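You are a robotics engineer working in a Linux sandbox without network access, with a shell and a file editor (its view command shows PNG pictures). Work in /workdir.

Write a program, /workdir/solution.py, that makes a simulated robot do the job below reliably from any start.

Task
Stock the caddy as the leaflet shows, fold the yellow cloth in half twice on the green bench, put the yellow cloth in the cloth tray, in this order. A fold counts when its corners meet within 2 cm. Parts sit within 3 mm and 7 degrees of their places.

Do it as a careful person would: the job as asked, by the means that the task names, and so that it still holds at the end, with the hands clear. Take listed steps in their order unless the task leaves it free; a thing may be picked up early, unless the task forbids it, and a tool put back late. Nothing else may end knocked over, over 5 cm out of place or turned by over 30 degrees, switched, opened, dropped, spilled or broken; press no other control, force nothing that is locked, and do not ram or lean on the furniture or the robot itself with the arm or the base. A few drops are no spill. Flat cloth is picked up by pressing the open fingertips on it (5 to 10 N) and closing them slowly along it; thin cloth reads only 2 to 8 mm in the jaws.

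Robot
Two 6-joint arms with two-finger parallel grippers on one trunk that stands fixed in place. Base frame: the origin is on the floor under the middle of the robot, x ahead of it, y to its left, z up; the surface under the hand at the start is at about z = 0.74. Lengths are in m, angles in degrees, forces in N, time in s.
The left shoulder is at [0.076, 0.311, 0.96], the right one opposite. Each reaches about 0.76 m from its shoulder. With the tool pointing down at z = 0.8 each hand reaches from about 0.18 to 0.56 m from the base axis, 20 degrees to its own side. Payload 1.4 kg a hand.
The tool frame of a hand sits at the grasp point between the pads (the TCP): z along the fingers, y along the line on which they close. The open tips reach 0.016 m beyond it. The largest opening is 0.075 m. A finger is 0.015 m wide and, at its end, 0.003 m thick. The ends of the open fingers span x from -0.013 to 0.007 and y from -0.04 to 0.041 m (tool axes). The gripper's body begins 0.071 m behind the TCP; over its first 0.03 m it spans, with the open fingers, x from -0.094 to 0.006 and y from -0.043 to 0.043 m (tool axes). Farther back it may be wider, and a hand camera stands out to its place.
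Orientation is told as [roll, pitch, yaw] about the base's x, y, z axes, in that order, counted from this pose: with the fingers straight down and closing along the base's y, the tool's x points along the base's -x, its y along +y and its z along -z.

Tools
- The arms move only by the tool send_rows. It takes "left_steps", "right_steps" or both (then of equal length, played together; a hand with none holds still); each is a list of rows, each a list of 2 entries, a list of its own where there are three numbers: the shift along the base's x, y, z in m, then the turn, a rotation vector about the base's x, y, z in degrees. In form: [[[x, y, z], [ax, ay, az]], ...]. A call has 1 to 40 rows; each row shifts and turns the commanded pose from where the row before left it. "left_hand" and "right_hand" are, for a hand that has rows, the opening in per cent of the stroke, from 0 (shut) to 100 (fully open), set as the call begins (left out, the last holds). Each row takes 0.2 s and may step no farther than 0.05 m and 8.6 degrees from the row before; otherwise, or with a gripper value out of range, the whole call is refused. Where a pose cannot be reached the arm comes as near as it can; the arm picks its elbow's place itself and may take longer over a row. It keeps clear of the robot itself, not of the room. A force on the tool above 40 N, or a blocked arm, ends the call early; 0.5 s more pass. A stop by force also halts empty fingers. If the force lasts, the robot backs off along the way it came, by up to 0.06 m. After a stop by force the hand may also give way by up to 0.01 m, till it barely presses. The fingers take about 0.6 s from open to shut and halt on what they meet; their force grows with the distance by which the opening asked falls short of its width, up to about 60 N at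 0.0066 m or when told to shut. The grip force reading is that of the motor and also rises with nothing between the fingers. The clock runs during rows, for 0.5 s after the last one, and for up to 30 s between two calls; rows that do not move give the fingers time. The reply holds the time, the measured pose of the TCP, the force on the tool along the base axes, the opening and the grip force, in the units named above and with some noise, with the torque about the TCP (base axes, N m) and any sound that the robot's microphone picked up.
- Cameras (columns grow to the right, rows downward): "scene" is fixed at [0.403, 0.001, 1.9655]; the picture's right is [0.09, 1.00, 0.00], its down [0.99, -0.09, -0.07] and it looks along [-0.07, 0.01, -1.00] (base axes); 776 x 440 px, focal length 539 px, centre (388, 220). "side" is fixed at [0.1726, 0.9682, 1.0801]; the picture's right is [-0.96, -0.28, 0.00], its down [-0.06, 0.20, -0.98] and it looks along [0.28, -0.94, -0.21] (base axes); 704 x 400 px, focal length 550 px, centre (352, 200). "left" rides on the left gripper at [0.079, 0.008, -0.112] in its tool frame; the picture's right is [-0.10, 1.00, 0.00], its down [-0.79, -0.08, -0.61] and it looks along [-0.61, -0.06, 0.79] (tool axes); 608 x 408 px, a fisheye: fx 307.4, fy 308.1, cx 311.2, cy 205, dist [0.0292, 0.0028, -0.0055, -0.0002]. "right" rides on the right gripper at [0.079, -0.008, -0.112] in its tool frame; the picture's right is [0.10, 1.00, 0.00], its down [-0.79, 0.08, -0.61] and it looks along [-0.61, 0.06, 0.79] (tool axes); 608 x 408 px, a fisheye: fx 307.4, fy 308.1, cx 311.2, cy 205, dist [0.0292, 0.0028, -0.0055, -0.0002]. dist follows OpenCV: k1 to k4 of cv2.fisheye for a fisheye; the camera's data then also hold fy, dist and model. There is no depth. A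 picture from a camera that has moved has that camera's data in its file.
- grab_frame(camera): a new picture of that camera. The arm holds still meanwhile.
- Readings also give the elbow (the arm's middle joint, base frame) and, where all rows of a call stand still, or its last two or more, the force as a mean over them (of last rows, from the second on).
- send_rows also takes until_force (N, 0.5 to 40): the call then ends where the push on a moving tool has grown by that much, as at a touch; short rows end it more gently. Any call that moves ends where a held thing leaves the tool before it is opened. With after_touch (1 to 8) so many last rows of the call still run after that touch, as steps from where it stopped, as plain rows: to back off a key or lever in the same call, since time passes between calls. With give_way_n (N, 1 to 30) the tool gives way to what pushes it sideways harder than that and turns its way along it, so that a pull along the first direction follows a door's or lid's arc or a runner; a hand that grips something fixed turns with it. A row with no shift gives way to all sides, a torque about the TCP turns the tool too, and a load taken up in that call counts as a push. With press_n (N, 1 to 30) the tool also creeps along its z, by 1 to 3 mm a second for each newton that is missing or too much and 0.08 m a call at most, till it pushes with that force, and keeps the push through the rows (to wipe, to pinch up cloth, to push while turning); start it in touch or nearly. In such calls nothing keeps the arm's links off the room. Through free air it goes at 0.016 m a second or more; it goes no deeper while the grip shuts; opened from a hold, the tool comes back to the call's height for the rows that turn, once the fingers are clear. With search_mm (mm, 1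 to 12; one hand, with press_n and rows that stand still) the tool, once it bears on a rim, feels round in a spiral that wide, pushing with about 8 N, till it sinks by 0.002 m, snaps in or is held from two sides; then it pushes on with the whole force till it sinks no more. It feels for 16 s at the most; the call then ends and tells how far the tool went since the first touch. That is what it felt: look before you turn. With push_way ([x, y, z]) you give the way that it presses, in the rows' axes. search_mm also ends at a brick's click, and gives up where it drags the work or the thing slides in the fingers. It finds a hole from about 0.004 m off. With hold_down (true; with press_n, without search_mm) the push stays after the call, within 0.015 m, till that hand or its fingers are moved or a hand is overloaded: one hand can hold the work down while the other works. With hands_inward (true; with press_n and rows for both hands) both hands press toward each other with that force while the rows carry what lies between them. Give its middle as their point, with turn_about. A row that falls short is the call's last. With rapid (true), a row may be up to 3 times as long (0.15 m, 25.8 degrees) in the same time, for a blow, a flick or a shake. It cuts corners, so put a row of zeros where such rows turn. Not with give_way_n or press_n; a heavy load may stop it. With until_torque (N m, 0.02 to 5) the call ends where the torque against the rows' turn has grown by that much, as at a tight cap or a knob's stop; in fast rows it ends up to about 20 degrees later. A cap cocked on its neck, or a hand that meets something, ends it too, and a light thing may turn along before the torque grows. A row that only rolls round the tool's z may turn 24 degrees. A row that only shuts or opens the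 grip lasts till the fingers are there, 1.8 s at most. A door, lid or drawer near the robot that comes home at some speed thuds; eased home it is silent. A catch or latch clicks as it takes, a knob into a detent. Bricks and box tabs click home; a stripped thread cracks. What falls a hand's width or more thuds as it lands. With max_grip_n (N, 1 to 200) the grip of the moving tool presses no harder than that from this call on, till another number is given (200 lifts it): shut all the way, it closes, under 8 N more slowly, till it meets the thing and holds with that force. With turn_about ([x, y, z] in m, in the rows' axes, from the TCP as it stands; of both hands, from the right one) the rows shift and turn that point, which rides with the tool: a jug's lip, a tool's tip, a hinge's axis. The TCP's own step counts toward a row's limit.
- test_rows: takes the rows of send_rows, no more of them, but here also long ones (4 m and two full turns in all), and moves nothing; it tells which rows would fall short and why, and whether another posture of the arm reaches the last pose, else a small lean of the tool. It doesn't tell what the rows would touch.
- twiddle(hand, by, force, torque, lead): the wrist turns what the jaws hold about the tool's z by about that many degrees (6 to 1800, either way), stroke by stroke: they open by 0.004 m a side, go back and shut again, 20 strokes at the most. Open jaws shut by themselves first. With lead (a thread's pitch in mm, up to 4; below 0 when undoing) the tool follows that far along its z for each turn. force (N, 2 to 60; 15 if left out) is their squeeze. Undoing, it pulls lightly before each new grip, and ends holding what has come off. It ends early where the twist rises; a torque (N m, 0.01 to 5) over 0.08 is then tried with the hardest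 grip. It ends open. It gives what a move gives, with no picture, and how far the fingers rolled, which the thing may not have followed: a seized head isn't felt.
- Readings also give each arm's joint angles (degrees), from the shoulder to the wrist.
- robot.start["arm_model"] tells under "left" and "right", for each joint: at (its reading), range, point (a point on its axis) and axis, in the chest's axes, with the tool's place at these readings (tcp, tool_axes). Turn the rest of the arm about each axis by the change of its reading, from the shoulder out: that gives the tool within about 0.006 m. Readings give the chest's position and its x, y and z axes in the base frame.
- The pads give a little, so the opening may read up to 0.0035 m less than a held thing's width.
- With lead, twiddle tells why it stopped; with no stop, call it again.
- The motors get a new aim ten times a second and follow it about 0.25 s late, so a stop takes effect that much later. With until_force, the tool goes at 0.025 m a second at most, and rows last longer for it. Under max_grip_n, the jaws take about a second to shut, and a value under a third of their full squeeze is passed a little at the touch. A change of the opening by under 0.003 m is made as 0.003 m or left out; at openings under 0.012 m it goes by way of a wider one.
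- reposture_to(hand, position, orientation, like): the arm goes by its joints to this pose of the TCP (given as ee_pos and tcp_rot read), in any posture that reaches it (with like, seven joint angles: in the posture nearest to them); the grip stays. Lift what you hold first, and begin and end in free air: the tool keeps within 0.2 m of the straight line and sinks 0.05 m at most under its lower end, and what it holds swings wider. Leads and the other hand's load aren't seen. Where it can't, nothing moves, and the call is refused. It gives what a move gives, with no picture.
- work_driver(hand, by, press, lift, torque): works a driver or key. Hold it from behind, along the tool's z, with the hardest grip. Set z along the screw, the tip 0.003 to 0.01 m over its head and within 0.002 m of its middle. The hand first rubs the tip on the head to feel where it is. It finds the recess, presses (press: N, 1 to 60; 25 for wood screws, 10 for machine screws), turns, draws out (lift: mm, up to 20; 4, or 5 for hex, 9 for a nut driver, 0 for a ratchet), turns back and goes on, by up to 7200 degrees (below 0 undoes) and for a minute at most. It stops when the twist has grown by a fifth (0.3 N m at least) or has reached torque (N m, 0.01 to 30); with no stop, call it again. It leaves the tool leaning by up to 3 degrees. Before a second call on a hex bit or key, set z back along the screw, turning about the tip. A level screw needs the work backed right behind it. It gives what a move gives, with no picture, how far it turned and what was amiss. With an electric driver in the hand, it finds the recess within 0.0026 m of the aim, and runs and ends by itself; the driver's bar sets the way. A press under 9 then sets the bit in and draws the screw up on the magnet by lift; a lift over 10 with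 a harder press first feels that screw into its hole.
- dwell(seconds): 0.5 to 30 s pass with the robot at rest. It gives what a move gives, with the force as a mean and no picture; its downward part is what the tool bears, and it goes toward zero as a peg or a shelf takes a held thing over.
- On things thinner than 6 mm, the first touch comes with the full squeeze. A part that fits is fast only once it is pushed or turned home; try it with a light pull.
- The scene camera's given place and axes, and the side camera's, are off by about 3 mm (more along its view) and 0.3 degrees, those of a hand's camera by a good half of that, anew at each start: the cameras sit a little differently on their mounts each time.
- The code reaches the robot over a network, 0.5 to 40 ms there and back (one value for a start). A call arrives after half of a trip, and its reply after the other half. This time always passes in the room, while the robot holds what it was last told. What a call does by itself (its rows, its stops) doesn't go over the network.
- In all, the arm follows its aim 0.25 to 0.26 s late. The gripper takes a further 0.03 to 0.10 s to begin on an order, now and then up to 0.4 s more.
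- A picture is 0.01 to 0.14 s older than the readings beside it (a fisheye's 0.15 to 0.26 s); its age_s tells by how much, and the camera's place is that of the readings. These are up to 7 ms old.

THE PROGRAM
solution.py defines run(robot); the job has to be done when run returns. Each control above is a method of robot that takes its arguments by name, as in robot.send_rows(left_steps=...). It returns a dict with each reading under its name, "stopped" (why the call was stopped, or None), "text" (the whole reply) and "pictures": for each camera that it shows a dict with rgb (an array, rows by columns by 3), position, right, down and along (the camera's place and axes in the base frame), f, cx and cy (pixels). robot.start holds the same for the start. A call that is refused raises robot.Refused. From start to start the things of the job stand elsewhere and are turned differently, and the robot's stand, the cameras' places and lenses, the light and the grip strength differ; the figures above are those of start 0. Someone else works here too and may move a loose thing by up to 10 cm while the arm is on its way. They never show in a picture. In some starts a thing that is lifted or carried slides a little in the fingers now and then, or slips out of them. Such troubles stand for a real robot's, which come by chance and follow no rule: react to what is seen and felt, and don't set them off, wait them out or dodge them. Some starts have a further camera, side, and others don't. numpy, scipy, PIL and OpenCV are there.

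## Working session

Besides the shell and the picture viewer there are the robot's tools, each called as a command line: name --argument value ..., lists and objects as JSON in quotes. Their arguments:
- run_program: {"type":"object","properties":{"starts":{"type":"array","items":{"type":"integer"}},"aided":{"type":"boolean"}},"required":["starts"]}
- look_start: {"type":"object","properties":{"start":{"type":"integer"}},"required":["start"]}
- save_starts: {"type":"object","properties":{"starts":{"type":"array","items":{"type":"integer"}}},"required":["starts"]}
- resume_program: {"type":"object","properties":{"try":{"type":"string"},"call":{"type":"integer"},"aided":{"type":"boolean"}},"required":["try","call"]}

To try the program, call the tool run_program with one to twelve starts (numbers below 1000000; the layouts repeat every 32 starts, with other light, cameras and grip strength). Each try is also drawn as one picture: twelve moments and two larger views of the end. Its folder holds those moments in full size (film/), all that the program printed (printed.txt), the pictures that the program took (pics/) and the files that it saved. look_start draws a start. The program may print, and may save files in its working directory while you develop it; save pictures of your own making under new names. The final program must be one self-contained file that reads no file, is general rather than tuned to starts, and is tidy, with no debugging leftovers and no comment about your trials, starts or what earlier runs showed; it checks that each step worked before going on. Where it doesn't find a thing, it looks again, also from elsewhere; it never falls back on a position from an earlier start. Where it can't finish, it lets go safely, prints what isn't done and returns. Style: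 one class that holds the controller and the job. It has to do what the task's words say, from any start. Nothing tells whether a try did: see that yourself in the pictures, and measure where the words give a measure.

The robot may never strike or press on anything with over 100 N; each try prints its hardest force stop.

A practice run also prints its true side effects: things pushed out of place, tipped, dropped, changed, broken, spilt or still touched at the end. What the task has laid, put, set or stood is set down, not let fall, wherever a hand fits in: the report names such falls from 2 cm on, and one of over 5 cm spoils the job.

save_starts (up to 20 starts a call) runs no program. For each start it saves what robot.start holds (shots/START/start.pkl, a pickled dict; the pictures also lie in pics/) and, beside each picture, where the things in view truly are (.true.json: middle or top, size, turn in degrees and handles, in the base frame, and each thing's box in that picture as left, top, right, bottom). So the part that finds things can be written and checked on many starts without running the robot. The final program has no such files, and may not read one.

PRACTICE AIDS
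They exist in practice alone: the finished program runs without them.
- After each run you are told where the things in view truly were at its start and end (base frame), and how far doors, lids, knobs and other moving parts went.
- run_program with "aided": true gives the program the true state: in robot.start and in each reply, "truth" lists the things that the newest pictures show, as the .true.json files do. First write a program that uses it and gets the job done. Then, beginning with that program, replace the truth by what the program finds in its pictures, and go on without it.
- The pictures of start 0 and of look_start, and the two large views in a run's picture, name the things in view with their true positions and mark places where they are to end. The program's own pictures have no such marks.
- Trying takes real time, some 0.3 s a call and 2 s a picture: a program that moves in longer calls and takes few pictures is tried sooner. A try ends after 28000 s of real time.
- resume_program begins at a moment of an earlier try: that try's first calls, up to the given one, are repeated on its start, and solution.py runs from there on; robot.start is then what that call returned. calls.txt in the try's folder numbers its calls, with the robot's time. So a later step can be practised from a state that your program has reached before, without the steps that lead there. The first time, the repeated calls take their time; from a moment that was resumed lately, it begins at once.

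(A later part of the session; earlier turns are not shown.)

```bash
cd /workdir/src; cat d_caddy.py
```

```text
    # ---- finding the things

    def look_from_above(self):
        """Parks the arms and brings all that the scene camera shows up to date."""
        self.park(*HANDS)
        seen = self.look("scene")
        for name in KINDS:
            if name in self.things and name not in seen and self.things[name].parent is None:
                self.find(name, within=0.14) or self.find(name)
            elif name not in self.things:
                self.find(name)
            if name == "tray" and self.leaflet is None:
                self.leaflet = find_leaflet(self.view, self.bodies())
                mask_out(self.view, [] if self.leaflet is None else [self.leaflet])
        self.overview = self.view

    def search_for(self, name):
        """Finds a thing that is not where it was: from above, then with a hand from several sides."""
        hand = "right" if name == "tray" else "left"
        last = self.frame(name)[:3, 3] if name in self.things else None
        if name in ITEMS:
            self.things.pop(name, None)
        if not self.children(hand):
            self.look_from_above()
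            if name in self.view.seen or name in ITEMS and self.find(name, lying=True):
                return
        places = [] if last is None else [(last, 0.0), (last, 0.35), (last, -0.35)]
        places += [(SHOULDER[hand] + reach * heading_vector(angle * DEG), 0.0)
                   for reach in (0.3, 0.5) for angle in (30, 0, -20 if hand == "right" else -30)]
        for place, side in places:
            if name in self.peer(hand, place, side) or self.find(name) or name in ITEMS and self.find(name, lying=True):
                return
        raise RuntimeError(f"the {name} is nowhere to be seen")

    def confirm(self, hand, name):
        """Looks with a hand. True if the thing is where it was thought, False if it had to be found anew."""
        lying = not self.upright(name)
        if name in self.look(hand):
            quality = self.view.seen[name].quality
            return name not in ITEMS or quality > 0.7 or not self.find(name, 0.015, lying, better_than=quality + 0.1)
        if not self.find(name, 0.14, lying):
            self.search_for(name)
        return False

    def upright(self, name):
        return self.frame(name)[2, 2] > 0.9

    # ---- choosing how to hold an item

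    def socket(self, name):
        return self.frame("caddy") @ pose(np.r_[ITEMS[name].socket, FLOOR] * MM)

    @staticmethod
    def width(name, grasp):
        """An item's width between the fingers, which grasp it at this pose in its own frame."""
        kind = ITEMS[name]
        return 2 * (kind.half.max() if kind.round else abs(grasp[:2, 1]) @ kind.half)

    def best_placing(self, name, seat, grasp, obstacles):
        """The least strain with which a grasp sets an item on a seat, and the item's turn about its axis for that."""
        spins = [pose(rotation=rot_z(angle * DEG)) for angle in range(0, 360, 10 if ITEMS[name].round else 180)]
        strains = [strain_of("left", seat @ spin @ grasp, self.width(name, grasp) + 8 * MM, obstacles) for spin in spins]
        return min(strains), spins[np.argmin(strains)]

    @staticmethod
    def grasps(name, upright):
        """Groups of grasps in an item's frame, which hold it alike but for its symmetry, each with its strain."""
        kind = ITEMS[name]
        for hold, (tilt, back) in itertools.product(kind.holds, UPRIGHT_GRASPS if upright else LYING_GRASPS):
            for headings in [np.arange(0, 360, 10)] if kind.round else [(0, 180), (90, 270)]:
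                group = [pose((hold * UP - back * np.sign(tilt) * heading_vector(heading * DEG)) * MM,
                              leaning(heading * DEG, tilt * DEG)) for heading in headings]
                if hand_distance(apply(inv(group[0]), kind.points), STROKE).min() > 2 * MM:
                    yield group, (((tilt - 12) / 35) ** 2 if upright else (back / 8) ** 2) + abs(hold - kind.holds[0]) / 8

    def distrust(self, tool):
        """The strain of a grasp that is like one that has failed."""
        return sum(8 * np.exp(-norm(difference(tool, bad) / ([0.03] * 3 + [30 * DEG] * 3)) ** 2) for bad in self.bad_grasps)

    def plan(self, name, start, seat):
        """The least strain with which an item goes from start to seat in one grasp, and that grasp."""
        obstacles = self.obstacles(name)
        best = Bag(strain=np.inf, grasp=None, seat=seat)
        for group, strain in self.grasps(name, min(start[2, 2], seat[2, 2]) > 0.9):
            if strain < best.strain:
                strain += self.best_placing(name, seat, group[0], obstacles)[0]
            if strain < best.strain:
                opening = self.width(name, group[0]) + 16 * MM
                strains = [strain + strain_of("left", start @ grasp, opening, obstacles) + self.distrust(start @ grasp) for grasp in group]
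                if min(strains) < best.strain:
                    best.strain, best.grasp = min(strains), group[np.argmin(strains)]
        return best

    def free_spots(self, name):
        """A few places on the bench, apart from each other, where the left hand has room to set an item down."""
        places = lattice(np.arange(0.2, 0.7, 0.02), np.arange(-0.2, 0.7, 0.02))
        room = np.minimum(room_map(self.overview, "bench")(places) + 0.025, 0.1)
        room = np.minimum(room, cKDTree(self.obstacles(name)[:, :2]).query(places)[0])
        reach = norm(places - SHOULDER["left"][:2], axis=1)
        merit = np.where((room > 0.055) & (places[:, 0] > 0.25) & (reach < 0.5), room - 0.3 * abs(reach - 0.36), -1)
        spots = []
        while len(spots) < 3 and merit.max() > -1:
            spots.append(np.r_[places[merit.argmax()], 0])
            merit[norm(places - spots[-1][:2], axis=1) < 0.1] = -1
        return spots

    def stopovers(self, name, lying=False):
        """Poses on the bench, each with the strain that it takes to get the item from there into its socket."""
        options = []
        for spot in self.free_spots(name):
            standing = [shifted(frame, spot) for frame in resting(ITEMS[name], False)[::4]]
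            standing = [(seat, self.plan(name, seat, self.socket(name)).strain) for seat in standing]
            if lying:
                seat, strain = min(standing, key=lambda option: option[1])
                laid = [shifted(frame, spot) for frame in resting(ITEMS[name], True)[::3]]
                standing = [(frame, strain + self.plan(name, frame, seat).strain) for frame in laid]
            options += [option for option in standing if option[1] < np.inf]
        return options

    def route(self, name):
        """The next move of an item: into its socket if that is easy, else to a stopover on the bench."""
        start = self.frame(name)
        direct = self.plan(name, start, self.socket(name))
        moves = [(direct.strain, Bag(grasp=direct.grasp, seat=None))] if self.upright(name) else []
        for lying in (False,) if self.upright(name) else (False, True):
            if min((strain for strain, _ in moves), default=np.inf) > (8 if self.upright(name) else 30):
                for seat, onward in self.stopovers(name, lying):
                    move = self.plan(name, start, seat)
                    moves.append((move.strain + onward + 4, move))
        strain, move = min(moves, key=lambda option: option[0], default=(np.inf, None))
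        if strain == np.inf:
            raise RuntimeError(f"there is no way to take hold of the {name}")
        return move

    # ---- stocking the caddy

    def pick(self, name, grasp):
        """Takes an item off the bench. False if it has moved meanwhile, so that the grasp must be chosen anew."""
        def goal(height):
            return shifted(self.frame(name) @ grasp, height * UP)

        width, planned = self.width(name, grasp), goal(0)
        self.grip({"left": width + 16 * MM})
        self.bad_grasps.append(planned)
        self.travel({"left": goal(0.075)})
        for height in (0.04, 0.0):
            if not self.confirm("left", name) or norm(goal(0)[:3, 3] - planned[:3, 3]) > 0.012:
                self.bad_grasps.pop()
                return False
            self.move({"left": goal(height)}, pace=0.015)
        for _ in range(3):
            if name not in self.look("left"):
                raise RuntimeError(f"the {name} is not between the fingers")
            if norm(goal(0)[:3, 3] - self.frame("left")[:3, 3]) < 3.5 * MM:
                break
            self.move({"left": goal(0)})
        self.grip({"left": 0}, force=ITEMS[name].squeeze, rows=5)
        if not 0.7 * width - 2 * MM < self.arms["left"].gap < width + 5 * MM:
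            raise RuntimeError(f"the fingers did not close on the {name}")
        self.bad_grasps.pop()
        self.attach(name)
        self.look("left")
        self.move({"left": shifted(self.frame("left"), 0.03 * UP)}, pace=0.015)
        self.check_hold(name)
        return True

    def attach(self, name):
        """From now on the item rides with the left hand, whose pads have centred and squared it."""
        def local(errors):
            return inv(self.frame("left", errors)) @ self.frame(name, errors)

        kind, gap, closing, change = ITEMS[name], self.arms["left"].gap, self.held(name)[:3, 1], np.eye(len(self.errors))
        squash = pose(rotation=np.eye(3) - max(1 - (gap + P["pad"]) / self.width(name, self.held(name)), 0) * np.outer(closing, closing))
        change[self.slot[name]] = self.sensitivity(local, name, "left")
        self.things[name] = Bag(parent="left", local=local(self.errors), squash=squash, gap=gap, quality=0, touched=False, tries=0)
        self.errors[self.slot[name]], self.doubt = 0, change @ self.doubt @ change.T
        shoves = np.array([np.r_[3 * MM * closing, 0, 0, 0], np.r_[0, 0, 0, 3 * DEG * np.cross(closing, UP)],
                           np.r_[0, 0, 0, 4 * DEG * UP * (not kind.round)]])
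        self.loosen(name, shoves.T @ shoves + self.sliding_doubt(name, 0.5 * MM, P["swing"] * DEG))
        for point in [0 * UP, kind.height * UP] + [0.03 * np.cross(np.round(closing), UP)] * (not kind.round):
            self.learn(lambda errors: apply(local(errors), point)[1], 0.4 * MM, name)

    def check_hold(self, name):
        """Looks with the left hand, makes sure that it still holds the item, and gives the names of the things seen."""
        seen = self.look("left")
        if self.arms["left"].gap < self.things[name].gap - (6 if name in seen else 2.5) * MM:
            raise RuntimeError(f"the {name} has slipped")
        return seen

    def let_go(self, name, parent, seat):
        """Opens the fingers from an item that rests on a seat, and draws them up."""
        self.grip({"left": self.width(name, self.held(name)) + 8 * MM}, rows=3)
        self.enter(name, parent, seat, resting_doubt(seat, (0.7 if parent else 3) * MM, 1 * DEG))
        self.move({"left": shifted(self.frame("left"), 0.06 * UP)}, pace=0.015)

    def set_down(self, name, seat=None):
        """Sets the held item on the bench: on the seat if it can, else where it is easiest to carry on from."""
        def options():
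            yield [] if seat is None else [(seat, 0)]
            yield self.stopovers(name)
            yield self.stopovers(name, lying=True)
            yield [(shifted(frame, spot), 9 * lying) for spot in self.free_spots(name)
                   for lying in (False, True) for frame in resting(ITEMS[name], lying)[::3]]

        for seats in options():
            placings = [(*self.best_placing(name, place, self.held(name), self.obstacles()), place, onward) for place, onward in seats]
            strain, spin, place, _ = min(placings, key=lambda placing: placing[0] + placing[3], default=[np.inf] * 4)
            if strain < np.inf:
                break
        else:
            raise RuntimeError(f"there is no room to set the {name} down")
        self.travel({"left": shifted(place @ spin, 0.045 * UP) @ self.held(name)})
        for height in (0.02, 0.006, -0.002):
            self.check_hold(name)
            self.move({"left": shifted(place @ spin, height * UP) @ self.held(name)}, pace=0.008)
        self.check_hold(name)
        self.let_go(name, None, shifted(place @ spin, (self.frame(name) - place)[:3, 3] * (1, 1, 0)))

    @staticmethod
    def entry(name, lean):
        """An item's poses in its socket's frame as it goes in with its top leaning: low edge first, to the wall, then upright."""
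        toward = unit(lean) if ITEMS[name].round else np.sign(lean)
        edge = toward * np.r_[ITEMS[name].foot, 0]
        return [pose(edge + (RIM - FLOOR + height) * MM * UP - inset * MM * toward, turn(share * np.cross(UP, lean))) @ pose(-edge)
                for inset, height, share in P["entry"]]

    def leans(self, name, spin):
        """The ways to lean the held item into its socket, the easiest first."""
        kind, grasp, obstacles, options = ITEMS[name], spin @ self.held(name), self.obstacles(), []
        steepest = np.r_[np.arccos(kind.foot / (kind.foot + SOCKET_PLAY)), 0]
        ways = (grasp[:3, 1] * (1, 1, 0)) @ np.array([rot_z(k * np.pi / 4) for k in range(8)]) if kind.round else lattice((-1, 1), (-1, 1), [0])
        for share, way in itertools.product((P["lean"], 0.35), ways):
            lean = share * steepest * way
            strain = max(strain_of("left", self.socket(name) @ step @ grasp, self.arms["left"].gap, obstacles) for step in self.entry(name, lean)[1:5:2])
            options += [(strain + 20 * (P["lean"] - share), lean)] if strain < np.inf else []
        return [lean for _, lean in sorted(options, key=lambda option: option[0])] or [1e-3 * ways[0]]

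    def lower(self, name, steps, pace):
        """Takes the held item through poses in its socket's frame, and gives how high its foot then is above the floor."""
        self.carry({"left": [self.socket(name) @ step @ self.held(name) for step in steps]}, pace=pace)
        for _ in range(2):
            self.check_hold(name)
            if "caddy" not in self.view.missed:
                return self.frame(name)[2, 3] - self.socket(name)[2, 3]
            self.loosen("caddy", resting_doubt(self.frame("caddy"), 3 * MM, 1.5 * DEG, tipping=0))
        raise RuntimeError("the caddy has been moved")

    def thread(self, name, spin, lean):
        """Tries once to bring the held item's foot into its socket. If it stays outside, lifts it off the rim."""
        steps = [step @ spin for step in self.entry(name, lean)]
        self.lower(name, steps[:1], 0.012)
        self.lower(name, steps[1:2], 0.008)
        self.things[name].touched = True
        if self.lower(name, steps[2:], P["pace"]) < (RIM - FLOOR - 6) * MM and name in self.view.seen:
            return True
        self.lower(name, [shifted(spin, (RIM - FLOOR + 15) * MM * UP)], 0.012)
        return False

    def insert(self, name):
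        """Puts the held item into its socket, or on the bench if that cannot be done with this hold."""
        thing = self.things[name]
        thing.tries += 1
        for searched in (False, True):
            strain, spin = self.best_placing(name, self.socket(name), self.held(name), self.obstacles())
            if strain == np.inf or thing.tries > 3 or not thing.quality:
                return self.set_down(name)
            self.travel({"left": shifted(self.socket(name) @ spin, (RIM - FLOOR + 30) * MM * UP) @ self.held(name)})
            if "caddy" in self.check_hold(name) or searched or self.confirm("left", "caddy"):
                break
        for attempt in range(5):
            if strain_of("left", self.socket(name) @ spin @ self.held(name), self.arms["left"].gap, self.obstacles()) == np.inf:
                return
            leans = self.leans(name, spin)
            if self.thread(name, spin, leans[attempt % len(leans)]):
                break
        else:
            thing.tries += 2
            raise RuntimeError(f"the {name} does not enter its socket")
        if not any(self.lower(name, [shifted(spin, -push * UP)], 0.007) < spare
                   for push, spare in ((0.002, 0.002), (0.005, 0.003), (0.008, 0.008))):
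            raise RuntimeError(f"the {name} does not reach the bottom of its socket")
        self.let_go(name, "caddy", self.socket(name) @ spin)
        if name not in self.look("left") and name in self.view.missed:
            self.trace(name)

    def stocked(self, name):
        return name in self.children("caddy")

    def trace(self, name):
        """Finds out where an item that has left the fingers is: in its socket, or somewhere on the bench."""
        self.enter(name, "caddy", self.socket(name), resting_doubt(self.socket(name), 0.7 * MM, 1 * DEG))
        for side in (0, 0.4, -0.4):
            self.peer("left", self.socket(name)[:3, 3], side)
            if convincing(self.view.seen.get(name), 0.45):
                return
        self.search_for(name)

    def regain(self, name):
        """After a setback: lifts the hand clear, and finds out whether it still holds the item or where that is."""
        arm, carried = self.arms["left"], name in self.children("left")
        if carried:
            self.grip({"left": 0}, force=ITEMS[name].squeeze, rows=8, fumbling=True)
        if not carried or arm.gap < 3 * MM:
            self.grip({"left": max(arm.gap + 12 * MM, 0.03)})
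        elif arm.gap < self.things[name].gap - 2.5 * MM:
            vars(self.things[name]).update(gap=arm.gap, squash=np.eye(4), quality=0)
        if self.frame("left")[2, 3] < TABLE + 0.19:
            self.move({"left": shifted(self.frame("left"), 0.04 * UP)}, pace=0.015)
        if carried and not arm.opening:
            self.check_hold(name)
        elif carried or self.stocked(name) or name not in self.things:
            self.trace(name)

    def stock(self, name):
        """Brings an item into its socket from wherever it is."""
        upset = False
        for _ in range(14):
            try:
                if self.setbacks[name] > 5:
                    break
                if upset:
                    self.regain(name)
                upset = False
                if name not in self.things:
                    self.search_for(name)
                if self.stocked(name):
                    return
                if self.children("left"):
                    self.insert(name)
                    continue
                move = self.route(name)
                if self.pick(name, move.grasp) and move.seat is not None:
                    self.set_down(name, move.seat)
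            except RuntimeError as trouble:
                print(f"Setback: {trouble}.")
                upset = True
                self.setbacks[name] += 1 if name in self.things else 3
        if self.children("left"):
            self.set_down(name)

    def stock_caddy(self):
        """Stocks the caddy in the leaflet's steps. Within a step the far sockets come first, which leaves most room."""
        self.look_from_above()
        for name in KINDS:
            if name not in self.things:
                self.attempt(self.search_for, name)
        if "caddy" not in self.things:
            raise RuntimeError("the caddy is missing")
        for side in (0.3, -0.3):
            self.peer("left", self.frame("caddy")[:3, 3], side)
        for _ in range(2):
            if all(map(self.stocked, ITEMS)):
                return
            for step in LEAFLET_STEPS:
                for name in sorted(step, key=lambda name: -norm(self.socket(name)[:2, 3] - SHOULDER["left"][:2])):
                    self.stock(name)
            self.look_from_above()
            for name in [name for name in self.children("caddy") if name not in self.view.seen]:
                self.attempt(self.trace, name)
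        missing = [name for name in ITEMS if not self.stocked(name)]
        if missing:
            raise RuntimeError("it lacks the " + " and the ".join(missing))
```

```bash
cd /workdir/src; cat e_cloth.py | head -300
```

```text
    # ---- seeing the cloth
    # Its corners are numbered anticlockwise, and edge k runs from corner k to the next. Edge 0 is the newest fold;
    # of the flat cloth, the edge on the right. The cloth's frame lies in its middle, with its x along edge 0.

    def corners(self, errors=None):
        return self.cloth + (self.errors if errors is None else errors)[self.slot["cloth"]].reshape(4, 3)

    def place_cloth(self, corners, doubt):
        """Starts afresh on corners that are about here."""
        slot, self.cloth = self.slot["cloth"], corners
        self.errors[slot] = self.doubt[slot] = self.doubt[:, slot] = 0
        self.doubt[slot, slot] = np.diag([doubt ** 2, doubt ** 2, 0] * 4)

    @staticmethod
    def edge_frame(corners, edge, corner):
        """A frame at one of an edge's corners, with its x pointing off the cloth."""
        return pose(corners[corner], rot_z(bearing(corners[(edge + 1) % 4] - corners[edge]) - np.pi / 2))

    def cloth_frame(self, corners):
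        """The cloth's frame, whose y is the line of the next fold, and half of its spans."""
        right, left = corners[:2].mean(0), corners[2:].mean(0)
        across = unit((left - right) * (1, 1, 0) if self.folds != 1 else np.cross(UP, corners[2] - corners[3]))
        half = np.array([norm(corners[2] - corners[3]), (left - right) @ across]) / 2
        return pose(np.r_[(left - half[1] * across)[:2], TABLE], rot_z(bearing(across) - np.pi / 2)), half

    def cloth_outline(self):
        """The points of the cloth's outline that are in clear view in the newest picture, and their normals."""
        mask_out(self.view, [apply(frame, lattice(*np.c_[-kind.half, kind.half], (0, kind.height))) for kind, frame in self.bodies("tray")])
        patch = cloth_patch(self.view)
        return np.zeros((2, 0, 3)) if patch is None else (patch.rim[patch.free], patch.normals[patch.free])

    def sight_cloth(self):
        """Learns from the cloth's outline near its corners in the newest picture. Gives the (corner, edge) pairs seen."""
        def offsets(errors, rays):
            eye = self.eye(camera, errors)
            rays = rays @ eye[:3, :3].T
            points = eye[:3, 3] + rays * (level - eye[2, 3]) / rays[..., 2:]
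            return apply(inv(self.edge_frame(self.corners(errors), edge, corner)), points)

        camera, seen, (points, normals) = self.view.camera, set(), self.cloth_outline()
        rays = apply(inv(self.view.pose), points)
        for span, corner, way in itertools.product(((0.045, 0.09), (0.006, 0.045)), range(4), (1, -1)):
            edge = (corner - (way < 0)) % 4
            frame, thickness = self.edge_frame(self.corners(), edge, corner), self.cloth[corner, 2] - self.ground
            beyond, _, above = apply(inv(frame), self.view.pose[:3, 3])
            level = self.ground + (thickness if beyond < 0 else 0.5 * MM)
            out, along, _ = offsets(self.errors, rays).T
            piece = np.flatnonzero((normals @ frame[:3, 0] > 0.85) & (way * along > span[0]) & (way * along < span[1]) & (abs(out) < 0.07))
            if len(piece) < 6:
                continue
            piece = piece[abs(out[piece] - np.sort(out[piece])[len(piece) // 2]) < 4 * MM]
            ray = rays[piece].mean(0)
            noise = 0.3 * thickness * (1 + abs(beyond) / above) + 0.04 * abs(along[piece].mean()) + 0.5 * norm(ray) / self.view.focal[0]
            if len(piece) >= 6 and self.learn(lambda errors: offsets(errors, ray)[0], noise, camera, "cloth"):
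                seen.add((corner, edge))
        self.say("SIGHT", camera, len(seen), *(self.corners()[:, :2] * 1000))
        return seen

    def survey_cloth(self):
        for _ in range(3):
            self.look_from_above()
            patch = cloth_patch(self.view)
            if patch is not None:
                options = [np.roll(corners_of(patch), k, 0) for k in range(4)]
                corners = min(options, key=lambda option: abs(wrap(bearing(option[1] - option[0]) - self.cloth_yaw)))
                self.place_cloth(corners + np.outer(self.ground - TABLE + MM * np.array(CORNER_HEIGHTS[self.folds]), UP), 0.02)
                self.sight_cloth()
                return self.corners()
        raise RuntimeError("the cloth is nowhere to be seen")

    # ---- planning the cloth's moves

    def bench_cost(self):
        """A function that tells how badly the cloth would lie on a rectangle, given by its frame and half its spans."""
        floor, things = room_map(self.overview, "bench", "yellow"), cKDTree(self.obstacles()[:, :2])

        def cost(frame, half):
            points = apply(frame, lattice(*np.linspace(-half, half, 11).T, [0]))
            room = min(floor(points).min() + 0.015, things.query(points[:, :2])[0].min())
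            return (max(0.02 - room, 0) / 0.008) ** 2

        return cost

    @staticmethod
    def between(start, end, share):
        return pose(start[:3, 3] + share * (end - start)[:3, 3], blend(start, end, share)[:3, :3])

    @staticmethod
    def fingertips(place, heading, tilt, roll=0.0):
        """The tool's pose with the tips of its leaning fingers at a place."""
        return pose(place, leaning(heading, tilt) @ rot_z(-roll)) @ pose(-TIP)

    @staticmethod
    def course_strain(hand, tools, obstacles, opening=0.04):
        """The mean strain of poses near the bench. To press there, an arm must be neither stretched nor close to the body."""
        strain = 0
        for tool in tools:
            spare = body_margin(hand, tool) - 0.012, inverse(hand, tool)[2] - JOINT_LOW[2]
            if min(spare) <= 0 or strain == np.inf:
                return np.inf
            strain += strain_of(hand, shifted(tool, 8 * MM * UP), opening, obstacles) + (0.01 / spare[0]) ** 2 + (14 * DEG / spare[1]) ** 2
        return strain / len(tools)

    def fold_grasp(self, hand, tilt, half_width):
        """A tool's pose in the fold's frame: at one end of the fold, leaning in along it, and closing across it."""
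        return self.fingertips((0, SIDE[hand] * (half_width - P["inset"][self.folds][hand == "right"]), 0), -SIDE[hand] * np.pi / 2, tilt)

    @staticmethod
    def laying(end, sweep, roll):
        """A fold's poses from hanging to lying at end, with the cloth trailing along its x.

        The hanging edge is first swept along the bench, which draws all layers taut.
        """
        heights = np.r_[P["hang"], 0.147, 0.135, np.linspace(0.122, P["low"], 7)]
        trails = np.interp(heights, (P["low"], 0.122, 0.147), (0, 0.11, 0.11 + sweep))
        return [end @ pose((trail, 0, height), rot_y(-roll * (1 - 2 * height))) for trail, height in zip(trails, heights)]

    def plan_fold(self, fold, half, cost, obstacles):
        """The easiest way to pinch the cloth along the fold and lay it down near by."""
        ends, best = [], Bag(strain=np.inf)
        for back, aside in itertools.product(np.arange(0, 0.19, 0.02), np.arange(-0.04, 0.05, 0.02)):
            end = fold @ pose((-back, aside, 0))
            lying = end @ pose((SHEET / 4, 0, 0))
            ends.append((cost(lying, np.array([SHEET / 4 + 0.01, half[1]])) + (norm(lying[:2, 3] - WORK_PLACE) / 0.08) ** 2, end))
        pinching = {hand: {tilt * DEG: k / 4 + self.course_strain(hand, [fold @ self.fold_grasp(hand, tilt * DEG, half[1])], obstacles)
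                           for k, tilt in enumerate(P["tilts"][self.folds][hand == "right"])} for hand in HANDS}
        least = sum(min(strains.values()) for strains in pinching.values())
        for strain, end in sorted(ends, key=lambda option: option[0])[:16]:
            if strain + least >= best.strain:
                break
            tilts, laying = {}, self.laying(end, P["sweep"][self.folds], P["roll"][self.folds] * DEG)
            for hand in HANDS:
                strains = {tilt: first + self.course_strain(hand, [frame @ self.fold_grasp(hand, tilt, half[1]) for frame in laying[::9]], obstacles, 0.02)
                           for tilt, first in pinching[hand].items() if first < np.inf}
                tilts[hand] = min(strains, key=strains.get)
                strain += strains[tilts[hand]]
            if strain < best.strain:
                best = Bag(strain=strain, tilts=tilts, end=end, laying=laying)
        best.strain += cost(fold, half)
        return best

    def plan_slide(self, start, half, cost, obstacles):
        """The best way to slide the cloth, under two pressing hands, to where it is easy to fold."""
        ends, best = [], Bag(strain=np.inf)
        for x, y, yaw in itertools.product(np.arange(-0.06, 0.07, 0.02), np.arange(-0.1, 0.11, 0.02), (-20, -10, 0, 10, 20)):
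            end = pose((*(WORK_PLACE + (x, y)), TABLE), rot_z(yaw * DEG))
            effort = norm(difference(start, end) / (0.2, 0.2, 1, 1, 1, 1.5)) ** 2 + 0.2 * cost(self.between(start, end, 0.6), half)
            ends.append((effort + cost(end, half) + (np.hypot(x, y) / 0.08) ** 2 + (yaw / 20) ** 2, effort, end))
        spots = np.array(PRESS_SPOTS[1] if self.folds else ((P["spot"], 0.11, 0), (P["spot"], -0.11, 0)))
        spots = spots * (-1 if self.folds and start[1, 0] > 0.3 else 1, 1, 1)
        for _, strain, end in sorted(ends, key=lambda option: option[0])[:20]:
            strain += self.plan_fold(end, half, cost, obstacles).strain
            if strain >= best.strain:
                continue
            shares, options = np.linspace(0, 1, 9), {hand: [] for hand in HANDS}
            for hand, spot in zip(HANDS, spots):
                places = [apply(self.between(start, end, share), spot * (1 + P["spread"][self.folds] * share)) for share in shares]
                headings = np.array([bearing(place - SHOULDER[hand]) for place in places])
                rolls = difference(start, end)[5] * shares - headings
                for tilt, offset in itertools.product((10, 20, 30, 38), (0, -35, 35)):
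                    tools = [self.fingertips(place, heading, tilt * DEG, roll - rolls[[0, -1]].mean() + offset * DEG)
                             for place, heading, roll in zip(places, headings, rolls)]
                    options[hand].append((self.course_strain(hand, tools[::4], obstacles, 0), tools))
                options[hand] = sorted(options[hand], key=lambda option: option[0])[:4]
            for (first, left), (second, right) in itertools.product(*options.values()):
                total = strain + 0.3 * (first + second)
                if total < best.strain:
                    total += (0.03 / max(min(map(hands_apart, left[::2], right[::2])) - 0.015, 1e-4)) ** 2
                if total < best.strain:
                    best = Bag(strain=total, tools={"left": left, "right": right}, opening=0, end=end)
        return best

    # ---- handling the cloth

    def rise(self, hands, height=0.06):
        self.move({hand: shifted(self.frame(hand), height * UP) for hand in hands}, pace=0.02)

    def carry(self, tools, **options):
        """Moves the hands together through lists of poses."""
        self.follow({hand: [inverse(hand, tool) for tool in tools[hand]] for hand in tools}, **options)

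    def close_in(self, goals):
        """Brings the hands down near to their goals, a function of the cloth's place, which they refine by looking."""
        def above(height):
            return {hand: shifted(tool, height * UP) for hand, tool in goals().items()}

        self.travel(above(0.1))
        for height in (0.05, 0.015):
            for hand in goals():
                self.look(hand)
                self.sight_cloth()
            self.move(above(height), pace=0.02)
        for hand in goals():
            self.look(hand)
            self.sight_cloth()

    def press(self, goals, push):
        """Lowers the fingertips onto the cloth, and only then bears down on it."""
        self.carry({hand: [shifted(tool, 4 * MM * UP), tool, tool] for hand, tool in goals.items()}, pace=0.008, push=push, settle=2)

    def slide_cloth(self, slide):
        push = dict.fromkeys(slide.tools, -P["slide"][self.folds] * UP)
        self.grip(dict.fromkeys(slide.tools, slide.opening))
        self.travel({hand: shifted(tools[0], 0.04 * UP) for hand, tools in slide.tools.items()})
        self.press({hand: tools[0] for hand, tools in slide.tools.items()}, push)
        self.carry({hand: tools[1:] for hand, tools in slide.tools.items()}, pace=0.012, push=push, pushing=True)
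        self.rise(slide.tools)

    def pinch(self, goals, width):
        """Presses on the cloth, draws it up between the fingers, eases off and grips it. False if a grip is too thin."""
        stage, apart = self.folds, dict.fromkeys(HANDS, P["w"][self.folds])
        self.grip(apart)
        self.close_in(goals)
        tools, down = goals(), dict.fromkeys(HANDS, -P["f"][stage] * UP)
        self.press(tools, down)
        frame, half = self.cloth_frame(self.corners())
        tools = {hand: shifted(tools[hand], SIDE[hand] * max(width - half[1], 0) * frame[:3, 1]) for hand in HANDS}
        self.move(tools, push={hand: down[hand] + SIDE[hand] * P["pull"][stage] * frame[:3, 1] for hand in HANDS}, pace=0.006)
        self.cl("touch")
        self.grip(dict(zip(HANDS, P["tent"][stage])), force=P["g"][stage], rows=12, fumbling=True)
        self.cl("tent")
        self.move({hand: shifted(self.frame(hand), (TABLE + lift - apply(self.frame(hand), TIP)[2]) * UP)
                   for hand, lift in zip(HANDS, P["lift"][stage])}, settle=2, fumbling=True)
        self.say("RELIEF", *["%.1f" % (apply(self.frame(hand), TIP)[2] * 1000 - 740) for hand in HANDS])
        self.grip(dict.fromkeys(HANDS, 0), force=P["g"][stage], rows=5, fumbling=True)
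        self.grip(dict.fromkeys(HANDS, 0), force=P["firm"][stage], fumbling=True)
        self.say("PINCH", *["%s soft 0 firm %.1f %s" % (hand, self.arms[hand].gap * 1000, self.arms[hand].force) for hand in HANDS])
        self.cl("pinched", *(HANDS if stage else ()))
        return self.arms["left"].gap > P["least"][stage] and self.arms["right"].gap > P["least"][0] and not self.redo()

    def unpinch(self):
        """Undoes a pinch: the fingers press again and smooth the cloth out as they open."""
        self.grip(dict(zip(HANDS, P["tent"][self.folds])), rows=3)
        self.move({hand: shifted(self.frame(hand), (TABLE - apply(self.frame(hand), TIP)[2]) * UP) for hand in HANDS},
                  push=dict.fromkeys(HANDS, -P["f"][self.folds] / 2 * UP), settle=2)
        self.grip(dict.fromkeys(HANDS, P["w"][self.folds] + 4 * MM), rows=4)
        self.rise(HANDS, 0.05)
        self.cl("undone", *HANDS)

    def make_room(self):
        """Slides the cloth to where both hands can fold it, and gives the plan for that."""
        for attempt in range(4):
            (frame, half), cost, obstacles = self.cloth_frame(self.survey_cloth()), self.bench_cost(), self.obstacles()
            self.cl("survey")
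            plan = self.plan_fold(frame, half, cost, obstacles)
            self.say("HERE %.1f" % plan.strain, frame[:2, 3] * 1000, round(bearing(frame[:, 0]) / DEG), half * 2000)
            if plan.strain < (6 if self.folds else 14) + 2 * attempt or attempt == 3:
                break
            slide = self.plan_slide(frame, half, cost, obstacles)
            if slide.strain >= plan.strain - 2:
                break
            self.say("SLIDE %.1f" % slide.strain, slide.end[:2, 3] * 1000, round(bearing(slide.end[:, 0]) / DEG))
            self.slide_cloth(slide)
            self.cloth_yaw = bearing(slide.end[:, 0])
        if plan.strain == np.inf:
            raise RuntimeError("there is no room to fold the cloth")
        self.say("PLAN %.1f" % plan.strain, plan.end[:2, 3] * 1000, [round(t / DEG) for t in plan.tilts.values()])
        return plan

    def fold(self):
        """Pinches the cloth at both ends of its midline, lifts it till both halves hang, and lays it down sideways."""
        def goals():
            frame, half = self.cloth_frame(self.corners())
            return {hand: frame @ self.fold_grasp(hand, tilt, half[1]) for hand, tilt in plan.tilts.items()}

        def take(frames, stretch, **options):
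            self.carry({hand: [frame @ self.fold_grasp(hand, tilt, width + stretch) for frame in frames] for hand, tilt in plan.tilts.items()}, **options)

        plan, stretch = self.make_room(), P["stretch"][self.folds]
        for last in (False, False, True):
            if self.pinch(goals, 0 if self.folds else SHEET / 2) or last:
                break
            self.unpinch()
            self.place_cloth(self.corners(), 6 * MM)
        fold, half = self.cloth_frame(self.corners())
        width, path = half[1] if self.folds else SHEET / 2, plan.laying
        top = shifted(fold, P["hang"] * UP)
        take([shifted(fold, 0.015 * UP)], stretch, pace=0.008)
        take([blend(fold, top, share) for share in np.linspace(0.4, 1, 5)], stretch, pace=0.025)
        take([blend(top, path[0], share) for share in np.linspace(0.125, 1, 8)], stretch, pace=0.025, settle=3)
        self.cl("lifted", *HANDS)
        take(path, stretch, pace=0.015)
        take(path[-1:], 0, pace=0.01)
        self.cl("laid", *HANDS)
        self.grip(dict.fromkeys(HANDS, P["rel"]), rows=3)
        self.move({hand: self.frame(hand) @ pose(-0.04 * UP) for hand in HANDS}, pace=0.015)
        self.rise(HANDS, 0.05)
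        self.folds, self.cloth_yaw = self.folds + 1, bearing(plan.end[:, 0]) - np.pi / 2

    def spans(self):
        """Surveys the cloth and gives its two spans, the longer one first."""
        return np.sort(2 * self.cloth_frame(self.survey_cloth())[1])[::-1]

    def fold_cloth(self):
        self.survey_cloth()
        for side in (0.25, -0.25):
            self.peer("right", self.corners().mean(0), side)
            self.sight_cloth()
        for _ in range(5):
```

```bash
cd /workdir/src; sed -n 300,441p e_cloth.py; cat f_main.py; cd ../dev; cat dbg.py x6.py x8.py mk.py sway.py
```

```text
        for _ in range(5):
            self.attempt(self.fold)
            spans = self.spans()
            self.say("SPANS", spans * 1000)
            self.folds = int((spans < 0.75 * SHEET).sum())
            if self.folds == 2:
                break
        if spans[0] > SHEET / 2 + 0.03:
            raise RuntimeError("its corners do not meet")

    # ---- towing the cloth into the tray

    def tow_hold(self):
        """A frame at the corner where both folds meet, with its x along the cloth's diagonal."""
        corners = self.corners() * (1, 1, 0) + TABLE * UP
        return pose(corners[1], rot_z(bearing(unit(corners[0] - corners[1]) + unit(corners[2] - corners[1]))))

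    @staticmethod
    def run_up(askew):
        """How far from the tray's middle the cloth's must be, this far off its diagonal, to leave room for a finger."""
        return P["arm"] + 0.032 + TRAY.half[0] / np.cos(np.pi / 4 - abs(askew))

    @staticmethod
    def scooping(opening, depth):
        """The place of the fingertips in a fold's frame, with one of them this far in on top of the cloth."""
        return pose((depth, 0, P["over"]), rot_y(-P["scoop"] * DEG)) @ pose((-opening / 2, 0, 0))

    def plan_towing(self, middle, obstacles):
        """The easiest way to take the fold at the back of the frame middle, and to tow the cloth straight into the tray."""
        tray, best = self.frame("tray"), Bag(strain=np.inf)
        hold, way = middle @ pose((-P["arm"], 0, 0)), (tray - middle)[:3, 3] * (1, 1, 0)
        skew, askew = wrap(bearing(-way) - bearing(middle[:, 0])), wrap(bearing(way) - bearing(tray[:, 0]) + np.pi / 4, np.pi / 2)
        if norm(way) < self.run_up(askew) - 0.012 or abs(skew) > 12 * DEG:
            return best
        start, end = apply(hold, (P["deep"], 0, 0)), middle[:3, 3] + way + (P["arm"] - P["deep"] + P["past"]) * unit(way)
        length = norm(end - start)
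        gone = np.r_[0.005, 0.015, np.linspace(0.03, length - 0.03, 8), length - 0.012, length]
        heights = np.interp(gone, (0, 0.03, length - 0.03, length - 0.012, length), (0.01, P["high"], P["high"], 0.03, 0.014))
        for heading, tilt in itertools.product((np.pi / 2, -np.pi / 2), (0, 12, 24, 36)):
            grasp = pose(-9 * MM * np.cos(tilt * DEG) * heading_vector(heading)) @ self.fingertips((0, 0, 0), heading, tilt * DEG)
            first = self.course_strain("right", [hold @ self.scooping(0.04, P["deep"]) @ grasp], obstacles)
            for k, roll in enumerate(P["roll3"]):
                strain = first + (tilt / 35) ** 2 + k
                if strain < best.strain:
                    tools = [pose(start + far * unit(end - start) + height * UP, hold[:3, :3] @ rot_z(skew * min(far / 0.06, 1))
                                  @ rot_y(-np.interp(far, (0, 0.03), (P["scoop"], roll)) * DEG)) @ grasp for far, height in zip(gone, heights)]
                    strain += self.course_strain("right", tools[::-3], obstacles, 0.02)
                if strain < best.strain:
                    best = Bag(strain=strain, grasp=grasp, tools=tools, yaw=bearing(-way),
                               info=(round(skew / DEG), round(askew / DEG), round(norm(way) * 1000), round(heading), tilt, roll))
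        best.strain += (skew / (4 * DEG)) ** 2 + (askew / (16 * DEG)) ** 2
        return best

    def plan_launch(self, start, cost, obstacles):
        """The best way to slide the folded cloth, under the open right hand, to where it can be towed from."""
        tray, half, best = self.frame("tray"), np.full(2, SHEET / 4), Bag(strain=np.inf)
        for quarter, askew in itertools.product(range(4), (0, -10, 10, -20, 20, -28, 28)):
            end = pose(np.r_[tray[:2, 3], TABLE], rot_z(bearing(tray[:, 0]) + (90 * quarter + askew + 45) * DEG))
            end = end @ pose((self.run_up(askew * DEG), 0, 0))
            frames = [self.between(start, end, share) for share in np.linspace(0, 1, 9)]
            strain = norm(difference(start, end) / (0.2, 0.2, 1, 1, 1, 1.5)) ** 2 + (askew / 16) ** 2
            costs = [cost(frame @ pose(rotation=rot_z(np.pi / 4)), half) for frame in frames[2::2]]
            strain += max(costs[:-1]) / 2 + costs[-1]
            if strain < best.strain:
                strain += self.plan_towing(end, obstacles).strain - (askew / 16) ** 2
            for heading, tilt in itertools.product(range(0, 360, 30), (5, 16, 27, 38)):
                if strain < best.strain:
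                    tools = [frame @ self.fingertips(6 * MM * UP, heading * DEG, tilt * DEG) for frame in frames]
                    total = strain + 0.3 * self.course_strain("right", tools[::-2], obstacles, P["span"]) + (tilt / 40) ** 2
                    if total < best.strain:
                        best = Bag(strain=total, tools={"right": tools}, opening=P["span"], end=end, info=(quarter, askew, heading, tilt))
        return best

    def line_up(self):
        """Slides the folded cloth to where it can be towed into the tray, and gives the plan for that."""
        for attempt in range(4):
            self.survey_cloth()
            self.cl("LAUNCH" if attempt else "FOLD2")
            middle, obstacles = self.tow_hold() @ pose((P["arm"], 0, 0)), self.obstacles()
            plan = self.plan_towing(middle, obstacles)
            self.say("HERE %.1f" % plan.strain, middle[:2, 3] * 1000, round(bearing(middle[:, 0]) / DEG))
            if plan.strain < 6 + 2 * attempt or attempt == 3:
                break
            slide = self.plan_launch(middle, self.bench_cost(), obstacles)
            if slide.strain >= plan.strain - 1:
                break
            self.say("SLIDE %.1f" % slide.strain, slide.end[:2, 3] * 1000, round(bearing(slide.end[:, 0]) / DEG), slide.info)
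            self.slide_cloth(slide)
            self.cloth_yaw += bearing(slide.end[:, 0]) - bearing(middle[:, 0])
        if plan.strain == np.inf:
            raise RuntimeError("there is no way to the tray")
        self.say("PLAN3 %.1f" % plan.strain, plan.info)
        return plan

    def scoop(self, grasp):
        """Grips the first fold: one finger stays on top of the cloth while the other slides in against the fold."""
        for depth in P["deep"] + np.array([0, 0.007, 0.014]):
            openings = np.linspace(depth + 0.016, 0.012, 5)
            self.grip({"right": openings[0]})
            self.close_in(lambda: {"right": self.tow_hold() @ self.scooping(openings[0], depth) @ grasp})
            tools = [self.tow_hold() @ self.scooping(opening, depth) @ grasp for opening in openings]
            self.press({"right": tools[0]}, {"right": -P["rub"] * UP})
            self.cl("touch", "right")
            push = {"right": P["rub"] * (0.5 * self.tow_hold()[:3, 0] - UP)}
            for tool, opening in zip(tools[1:], openings[1:]):
                self.carry({"right": [tool]}, push=push, pushing=True, fumbling=True, max_grip_n=P["g"][2], right_hand=100 * opening / STROKE)
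            self.grip({"right": 0}, force=P["g"][2], rows=4, fumbling=True)
            self.grip({"right": 0}, fumbling=True)
            self.say("PINCH %.1f" % (self.arms["right"].gap * 1000))
            self.cl("pinched", "right")
            if self.arms["right"].gap > 1.2 * MM:
                return
            self.grip({"right": 0.03})
            self.rise(["right"], 0.04)
        raise RuntimeError("the fingers do not get hold of the folded cloth")

    def tow(self):
        """Tows the folded cloth straight over the tray's rim, which keeps its layers together."""
        plan, tray = self.line_up(), self.frame("tray")
        self.scoop(plan.grasp)
        if "tray" not in self.look("scene") and self.find("tray", 0.14) and norm((self.frame("tray") - tray)[:2, 3]) > 0.015:
            raise RuntimeError("the tray has been moved")
        self.carry({"right": plan.tools}, pace=P["tow"])
        self.grip({"right": 0.03}, rows=3)
        self.move({"right": self.frame("right") @ pose(-0.04 * UP)}, pace=0.015)
        self.rise(["right"], 0.05)
        self.ground, self.cloth_yaw = TABLE + 4 * MM, plan.yaw

    def stow_cloth(self):
        if self.folds < 2:
            raise RuntimeError("it is not folded")
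        if "tray" not in self.things:
            self.search_for("tray")
        for _ in range(3):
            self.attempt(self.tow)
            inside = abs(apply(inv(self.frame("tray")), self.survey_cloth())[:, :2]) - TRAY.half
            self.cl("TRAY")
            self.say("INSIDE", inside.max() * 1000)
            if inside.mean(0).max() < 0:
                break
        if inside.max() > 0:
            raise RuntimeError("it is not wholly inside")

    # ---- the whole job

    def hands_off(self):
        """Opens both hands from the cloth and lifts them. An item in the left hand stays there."""
        for hand, arm in self.arms.items():
            if not self.children(hand):
                self.grip({hand: max(arm.gap, 0.03)}, rows=3)
            if self.frame(hand)[2, 3] < TABLE + 0.12:
                self.rise([hand])

    def attempt(self, step, *arguments):
        """Does a step. If it goes wrong, frees the hands and gives what the trouble was."""
        try:
            step(*arguments)
        except (RuntimeError, self.robot.Refused) as trouble:
            print(f"Setback: {trouble}.")
            with contextlib.suppress(RuntimeError, self.robot.Refused):
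                self.hands_off()
            return trouble

    def work(self):
        for hand in HANDS:
            self.take_aim(hand)
        for title, step in (("stock the caddy", self.stock_caddy), ("fold the cloth in half twice", self.fold_cloth),
                            ("put the cloth in its tray", self.stow_cloth)):
            trouble = self.attempt(step)
            print(f"Not done: {title}; {trouble}." if trouble else f"Done: {title}.")
        self.attempt(self.park, *HANDS)


def run(robot):
    Job(robot).work()


import pickle,time,traceback
np.set_printoptions(precision=1,suppress=True,linewidth=220)
TN={'caddy':'caddy','tray':'cloth tray','tissue pack':'blue tissue pack','dropper bottle':'dropper bottle','air blower':'red air blower','finger cot jar':'finger cot jar','swab tube':'swab tube','inspection torch':'purple inspection torch'}
LOG=[]
_print=print
def note(*a): LOG.append(' '.join(map(str,a)))
def print(*a,**k): note('PRINT',*a);_print(*[str(x)[:150] for x in a])
class Tap:
    def __init__(s,robot): s.r=robot;s.start=robot.start;s.Refused=robot.Refused;s.log=[('start',{},robot.start)];s.truth={};s.time=0;s.n=0
    def __getattr__(s,k):
        def f(**kw):
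            r=getattr(s.r,k)(**kw);s.log.append((k,kw,r));s.time=r.get('time',s.time);s.n+=1
            for t in r.get('truth') or []:
                if t['name']!='cloth tray' or 'top' in t: s.truth[t['name']]=t
            if k!='test_rows':
                ex=[l for l in r['text'].split('\n') if k!='grab_frame' and (not l.startswith(('left_','right_','chest','time','left joints','right joints')))]
                if ex or r['stopped']: note('    TEXT',k,r['stopped'],ex)
            return r
        return f
class Dbg(Job):
    def say(s,*a): note('[%d %.0f]'%(s.robot.n,s.robot.time),*a)
    def accept(s,name,f):
        Job.accept(s,name,f)
        if f is not None: s.notes.append('%s%s %.2f/%.2f/%.1f'%(name[:3],'' if name in s.view.seen else '!',f.edges,f.quality,f.surprise))
    notes=[]
    def look(s,camera):
        s.notes=[];t=time.time();r=Job.look(s,camera);s.say('look',camera,'%.1fs'%(time.time()-t),'; '.join(s.notes))
        s.robot.log.append(('state',dict(camera=camera,eye=s.eye(camera),frames={n:s.frame(n) for n in [*HANDS,*s.things]},seen=r,leaflet=s.leaflet,gap={h:s.arms[h].gap for h in HANDS},parents={n:t.parent for n,t in s.things.items()}),None));return r
    def find(s,name,*a,**k):
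        s.notes=[];r=Job.find(s,name,*a,**k);s.say('find',name,a,k,r,s.frame(name)[:3,3]*1000 if r else '',s.notes);return r
    def follow(s,paths,**kw):
        Job.follow(s,paths,**kw)
        if VERBOSE: s.say('  move',*['%s %s err %s'%(h,s.frame(h)[:3,3]*1000,(s.frame(h)[:3,3]-forward(h,p[-1])[:3,3])*1000) for h,p in paths.items()])
    def terr(s,n):
        t=s.robot.truth.get(TN[n])
        if t is None: return None
        return (apply(s.frame(n),KINDS[n].height/2*UP)-t.get('centre',t.get('top')))*1000
VERBOSE=False
def run(robot):
    tap=Tap(robot);j=Dbg(tap)
    try: experiment(j)
    except Exception as e: note(traceback.format_exc());_print('EXC',repr(e)[:200])
    finally: pickle.dump(tap.log,open('log.pkl','wb'));open('log.txt','w').write('\n'.join(LOG)+'\n')
SHOW=False
def cl(j,tag,*cams):
    if cams:
        for c in (cams if tag in('pinched','undone') else cams[:1] if SHOW else ()): j.robot.grab_frame(camera=c)
    t=j.robot.truth.get('yellow cloth')
    if t is None: return
    c=np.array(t['own_corners'])*1000
    ex=[]
    if tag in('touch','pinched','raised'):
        for h in HANDS if j.folds<2 else cams:
            tip=apply(j.frame(h),TIP)*1000;y=j.frame(h)[:3,1]
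            ex+=[h[0],tip.round().astype(int).tolist(),'roll %.1f'%(y[2]/DEG),'d',((c-tip)@y).round().astype(int).tolist()]
    j.say('CLOTH',tag,c.round().astype(int).tolist(),*ex,'top',t.get('top_z'))
    r=lambda v:v.round().astype(int).tolist()
    ctr=np.array(t['centre'])*1000
    if tag=='survey' and j.folds==1:
        R=rot_z(bearing(ctr-c.mean(0)));note('F1',r((c[0]-c[3])@R),r((c[1]-c[2])@R))
    if tag in('FOLD2','TRAY','LAUNCH'): RES.append('%s %d'%(tag,max(norm(a-b) for a in c for b in c)))
    if j.folds==2 or tag=='FOLD2':
        R=rot_z(bearing(ctr-c.mean(0))+np.pi/4)
        note('  S',tag,[r((x-c.mean(0))@R) for x in c],round(max(norm(a-b) for a in c for b in c)),'top',t.get('top_z'))
    return c
Dbg.cl=cl
def wrapm(name):
    f=getattr(Job,name)
    def g(s,*a,**k):
        t=time.time()
        try: r=f(s,*a,**k)
        except RuntimeError as e: s.say('<<',name,a[:1],'FAILED',e);raise
        if name=='route': s.say('== route',a[0],'tilt %.0f'%(np.arccos(-r.grasp[2,2])/DEG),None if r.seat is None else r.seat[:3,3]*1000,'%.1fs'%(time.time()-t))
        else: s.say('<<',name,a[:1],r,'gap %.1f'%(1000*s.arms['left'].gap))
        return r
    setattr(Dbg,name,g)
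for n in ('route','pick','insert','set_down','regain','search_for','let_go','trace'): wrapm(n)
_ch=Dbg.check_hold
def ch(s,n):
    r=_ch(s,n);e=apply(inv(s.socket(n)),s.frame(n)[:3,3])*1000
    if norm(e)<60: s.say('     at',n,e,'tip %.1f'%(np.arccos(min(1,s.frame(n)[2,2]))/DEG),'F',s.arms['left'].force)
    return r
Dbg.check_hold=ch

VAR={};RES=[]
def redo(s):
    r=P['redo'] and s.folds==1
    if r: P['redo']-=1
    return r
Dbg.redo=redo
_ins=Dbg.insert
def ins(s,name):
    if P.get('drop')==name[:3]:
        P['drop']=None;F=s.frame('left');s.move({'left':shifted(F,.01*UP)@pose(rotation=rot_y(-24*DEG))});s.grip({'left':STROKE},rows=4);s.move({'left':shifted(s.frame('left'),.04*UP)});raise RuntimeError('TEST drop')
    s.bias=np.array(P.pop('off')[1:]+(0,))*MM if P.get('off',[0])[0]==name[:3] else 0*UP
    try: return _ins(s,name)
    finally: s.bias=0*UP
Dbg.insert=ins;Dbg.bias=0*UP
Dbg.socket=lambda s,n:Job.socket(s,n)@pose(s.bias)
def sock(j):
    T=j.robot.truth;out=[]
    if 'caddy' not in T or 'caddy' not in j.things: return
    c=T['caddy'];y=bearing(j.frame('caddy')[:,0]);R=rot_z(y+wrap(c['yaw']*DEG-y,np.pi/2))
    for n,k in ITEMS.items():
        t=T.get(TN[n],{});d=(np.array(t.get('centre',t.get('top',[0]*3)))-c['centre'])@R*1000
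        e=norm(d[:2]-k.socket);z=t.get('foot_top_z',[0])[0]*1000-750.5
        if e>3.5 or abs(z)>2.5 or t.get('tilt',0)>6: out.append('%s %.0f z%.0f t%s'%(n[:3],e,z,t.get('tilt')))
    RES.append('SOCK '+(' '.join(out) or 'ok'))
def sc(s):
    try:
        if P.get('skip'):
            s.look_from_above()
            for side in (.3,-.3): s.peer('left',s.frame('caddy')[:3,3],side)
        else: Job.stock_caddy(s)
    finally:
        if not P.get('skip'): sock(s)
        if P.get('only'): note(traceback.format_exc());raise KeyboardInterrupt
Dbg.stock_caddy=sc
def print(*a,**k):
    note('PRINT',*a);x=' '.join(map(str,a))
    if not x.startswith('Done'): RES.append(x[:60].replace('Setback: ','!'))
def experiment(j):
    k=min(VAR,key=lambda k:norm(j.scene_pose[:3,3]-k),default=None)
    V=VAR[k] if k is not None and norm(j.scene_pose[:3,3]-k)<1e-3 else {};P.update(V);note('VAR',V);ITEMS['air blower'].squeeze=P.get('sq',ITEMS['air blower'].squeeze)
    try: j.work()
    except KeyboardInterrupt: pass
    finally: _print(*RES,'t%.0f'%j.robot.time);note('RES',*RES)
TR=[]
rng=np.random.default_rng(int(time.time()*1e6)%2**31)
def thr(s,name,spin,lean):
    g=spin@s.held(name)
    for b in P.get('trials',()):
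        L=s.leans(name,spin);l=L[rng.integers(min(len(L),4 if ITEMS[name].round else 2))];a=rng.uniform(0,2*np.pi)
        s.bias=b*MM*heading_vector(a)
        try: r=Job.thread(s,name,spin,l)
        finally: s.bias=0*UP
        s.say('TRIAL',name[:3],int(r),b,'lean %.0f'%(norm(l)/DEG),'dir %.0f'%(wrap(bearing(l)-bearing(g[:3,1]))/DEG),'biasdir %.0f'%(wrap(a-bearing(l))/DEG),'reach %.2f'%norm((s.socket(name)[:3,3]-SHOULDER['left'])[:2]),'ttilt',s.robot.truth[TN[name]].get('tilt'),'n',len(L))
        TR.append(name[0]+'nY'[r])
        if r: s.lower(name,[shifted(spin,38*MM*UP)],.012)
    P['trials']=P['trials'] if 'trials' in P else ()
    keep,P['trials']=P['trials'],()
    r=Job.thread(s,name,spin,lean);s.say('TRIAL',name[:3],int(r),0,'lean %.0f'%(norm(lean)/DEG),'dir %.0f'%(wrap(bearing(lean)-bearing(g[:3,1]))/DEG),'biasdir 0','reach %.2f'%norm((s.socket(name)[:3,3]-SHOULDER['left'])[:2]),'ttilt',s.robot.truth[TN[name]].get('tilt'),'n 0')
    TR.append(name[0].upper()+'nY'[r])
    P['keep']=keep or P.get('keep',())
    if r: P['trials']=P['keep']
    return r
Dbg.thread=thr
def sock(j,_s=sock):
    _s(j);RES.append(''.join(TR))
A=dict(only=1,trials=(2,))
V={k:A for k in(2,3,5,7,8,10,13,17,19,27,29,31)}
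print(V)
from jd import *
import re
np.set_printoptions(precision=1)
R=[]
for d in sorted(glob.glob('/workdir/runs/%03d_*'%int(sys.argv[1]))):
    txt=open(d+'/log.txt').read();L={int(m[1]):m[2] for m in re.finditer(r'\[(\d+) \d+\] look left \S+ (.*)',txt)}
    for m in moves(d):
        if m and m['n']+1 in L:
            dq=abs(np.diff(m['qs'],axis=0))[-4:,1:4].max();sur=[float(x) for x in re.findall(r'/(\d+\.\d)(?:;|$)',L[m['n']+1])]
            R.append((dq,m['qs'][-8:,2].min(),norm(m['F'][:2]),max(sur,default=0),'cad!' in L[m['n']+1],int(d.split('start')[1]),m['n']))
R=np.array(R)
for k,edges in((0,(0,2,4,6,8,10,14,30)),(1,(-70,-60,-55,-50,-40,-20,90)),(2,(0,1,2,3,4,6,9,30))):
    for lo,hi in zip(edges,edges[1:]):
        s=(R[:,k]>=lo)&(R[:,k]<hi)
        if s.any(): print('dq elbow F'.split()[k],lo,hi,s.sum(),'F %.1f'%R[s,2].mean(),'sur %.1f'%R[s,3].mean(),'miss',int(R[s,4].sum()))
print(R[R[:,2]>4.5])
```

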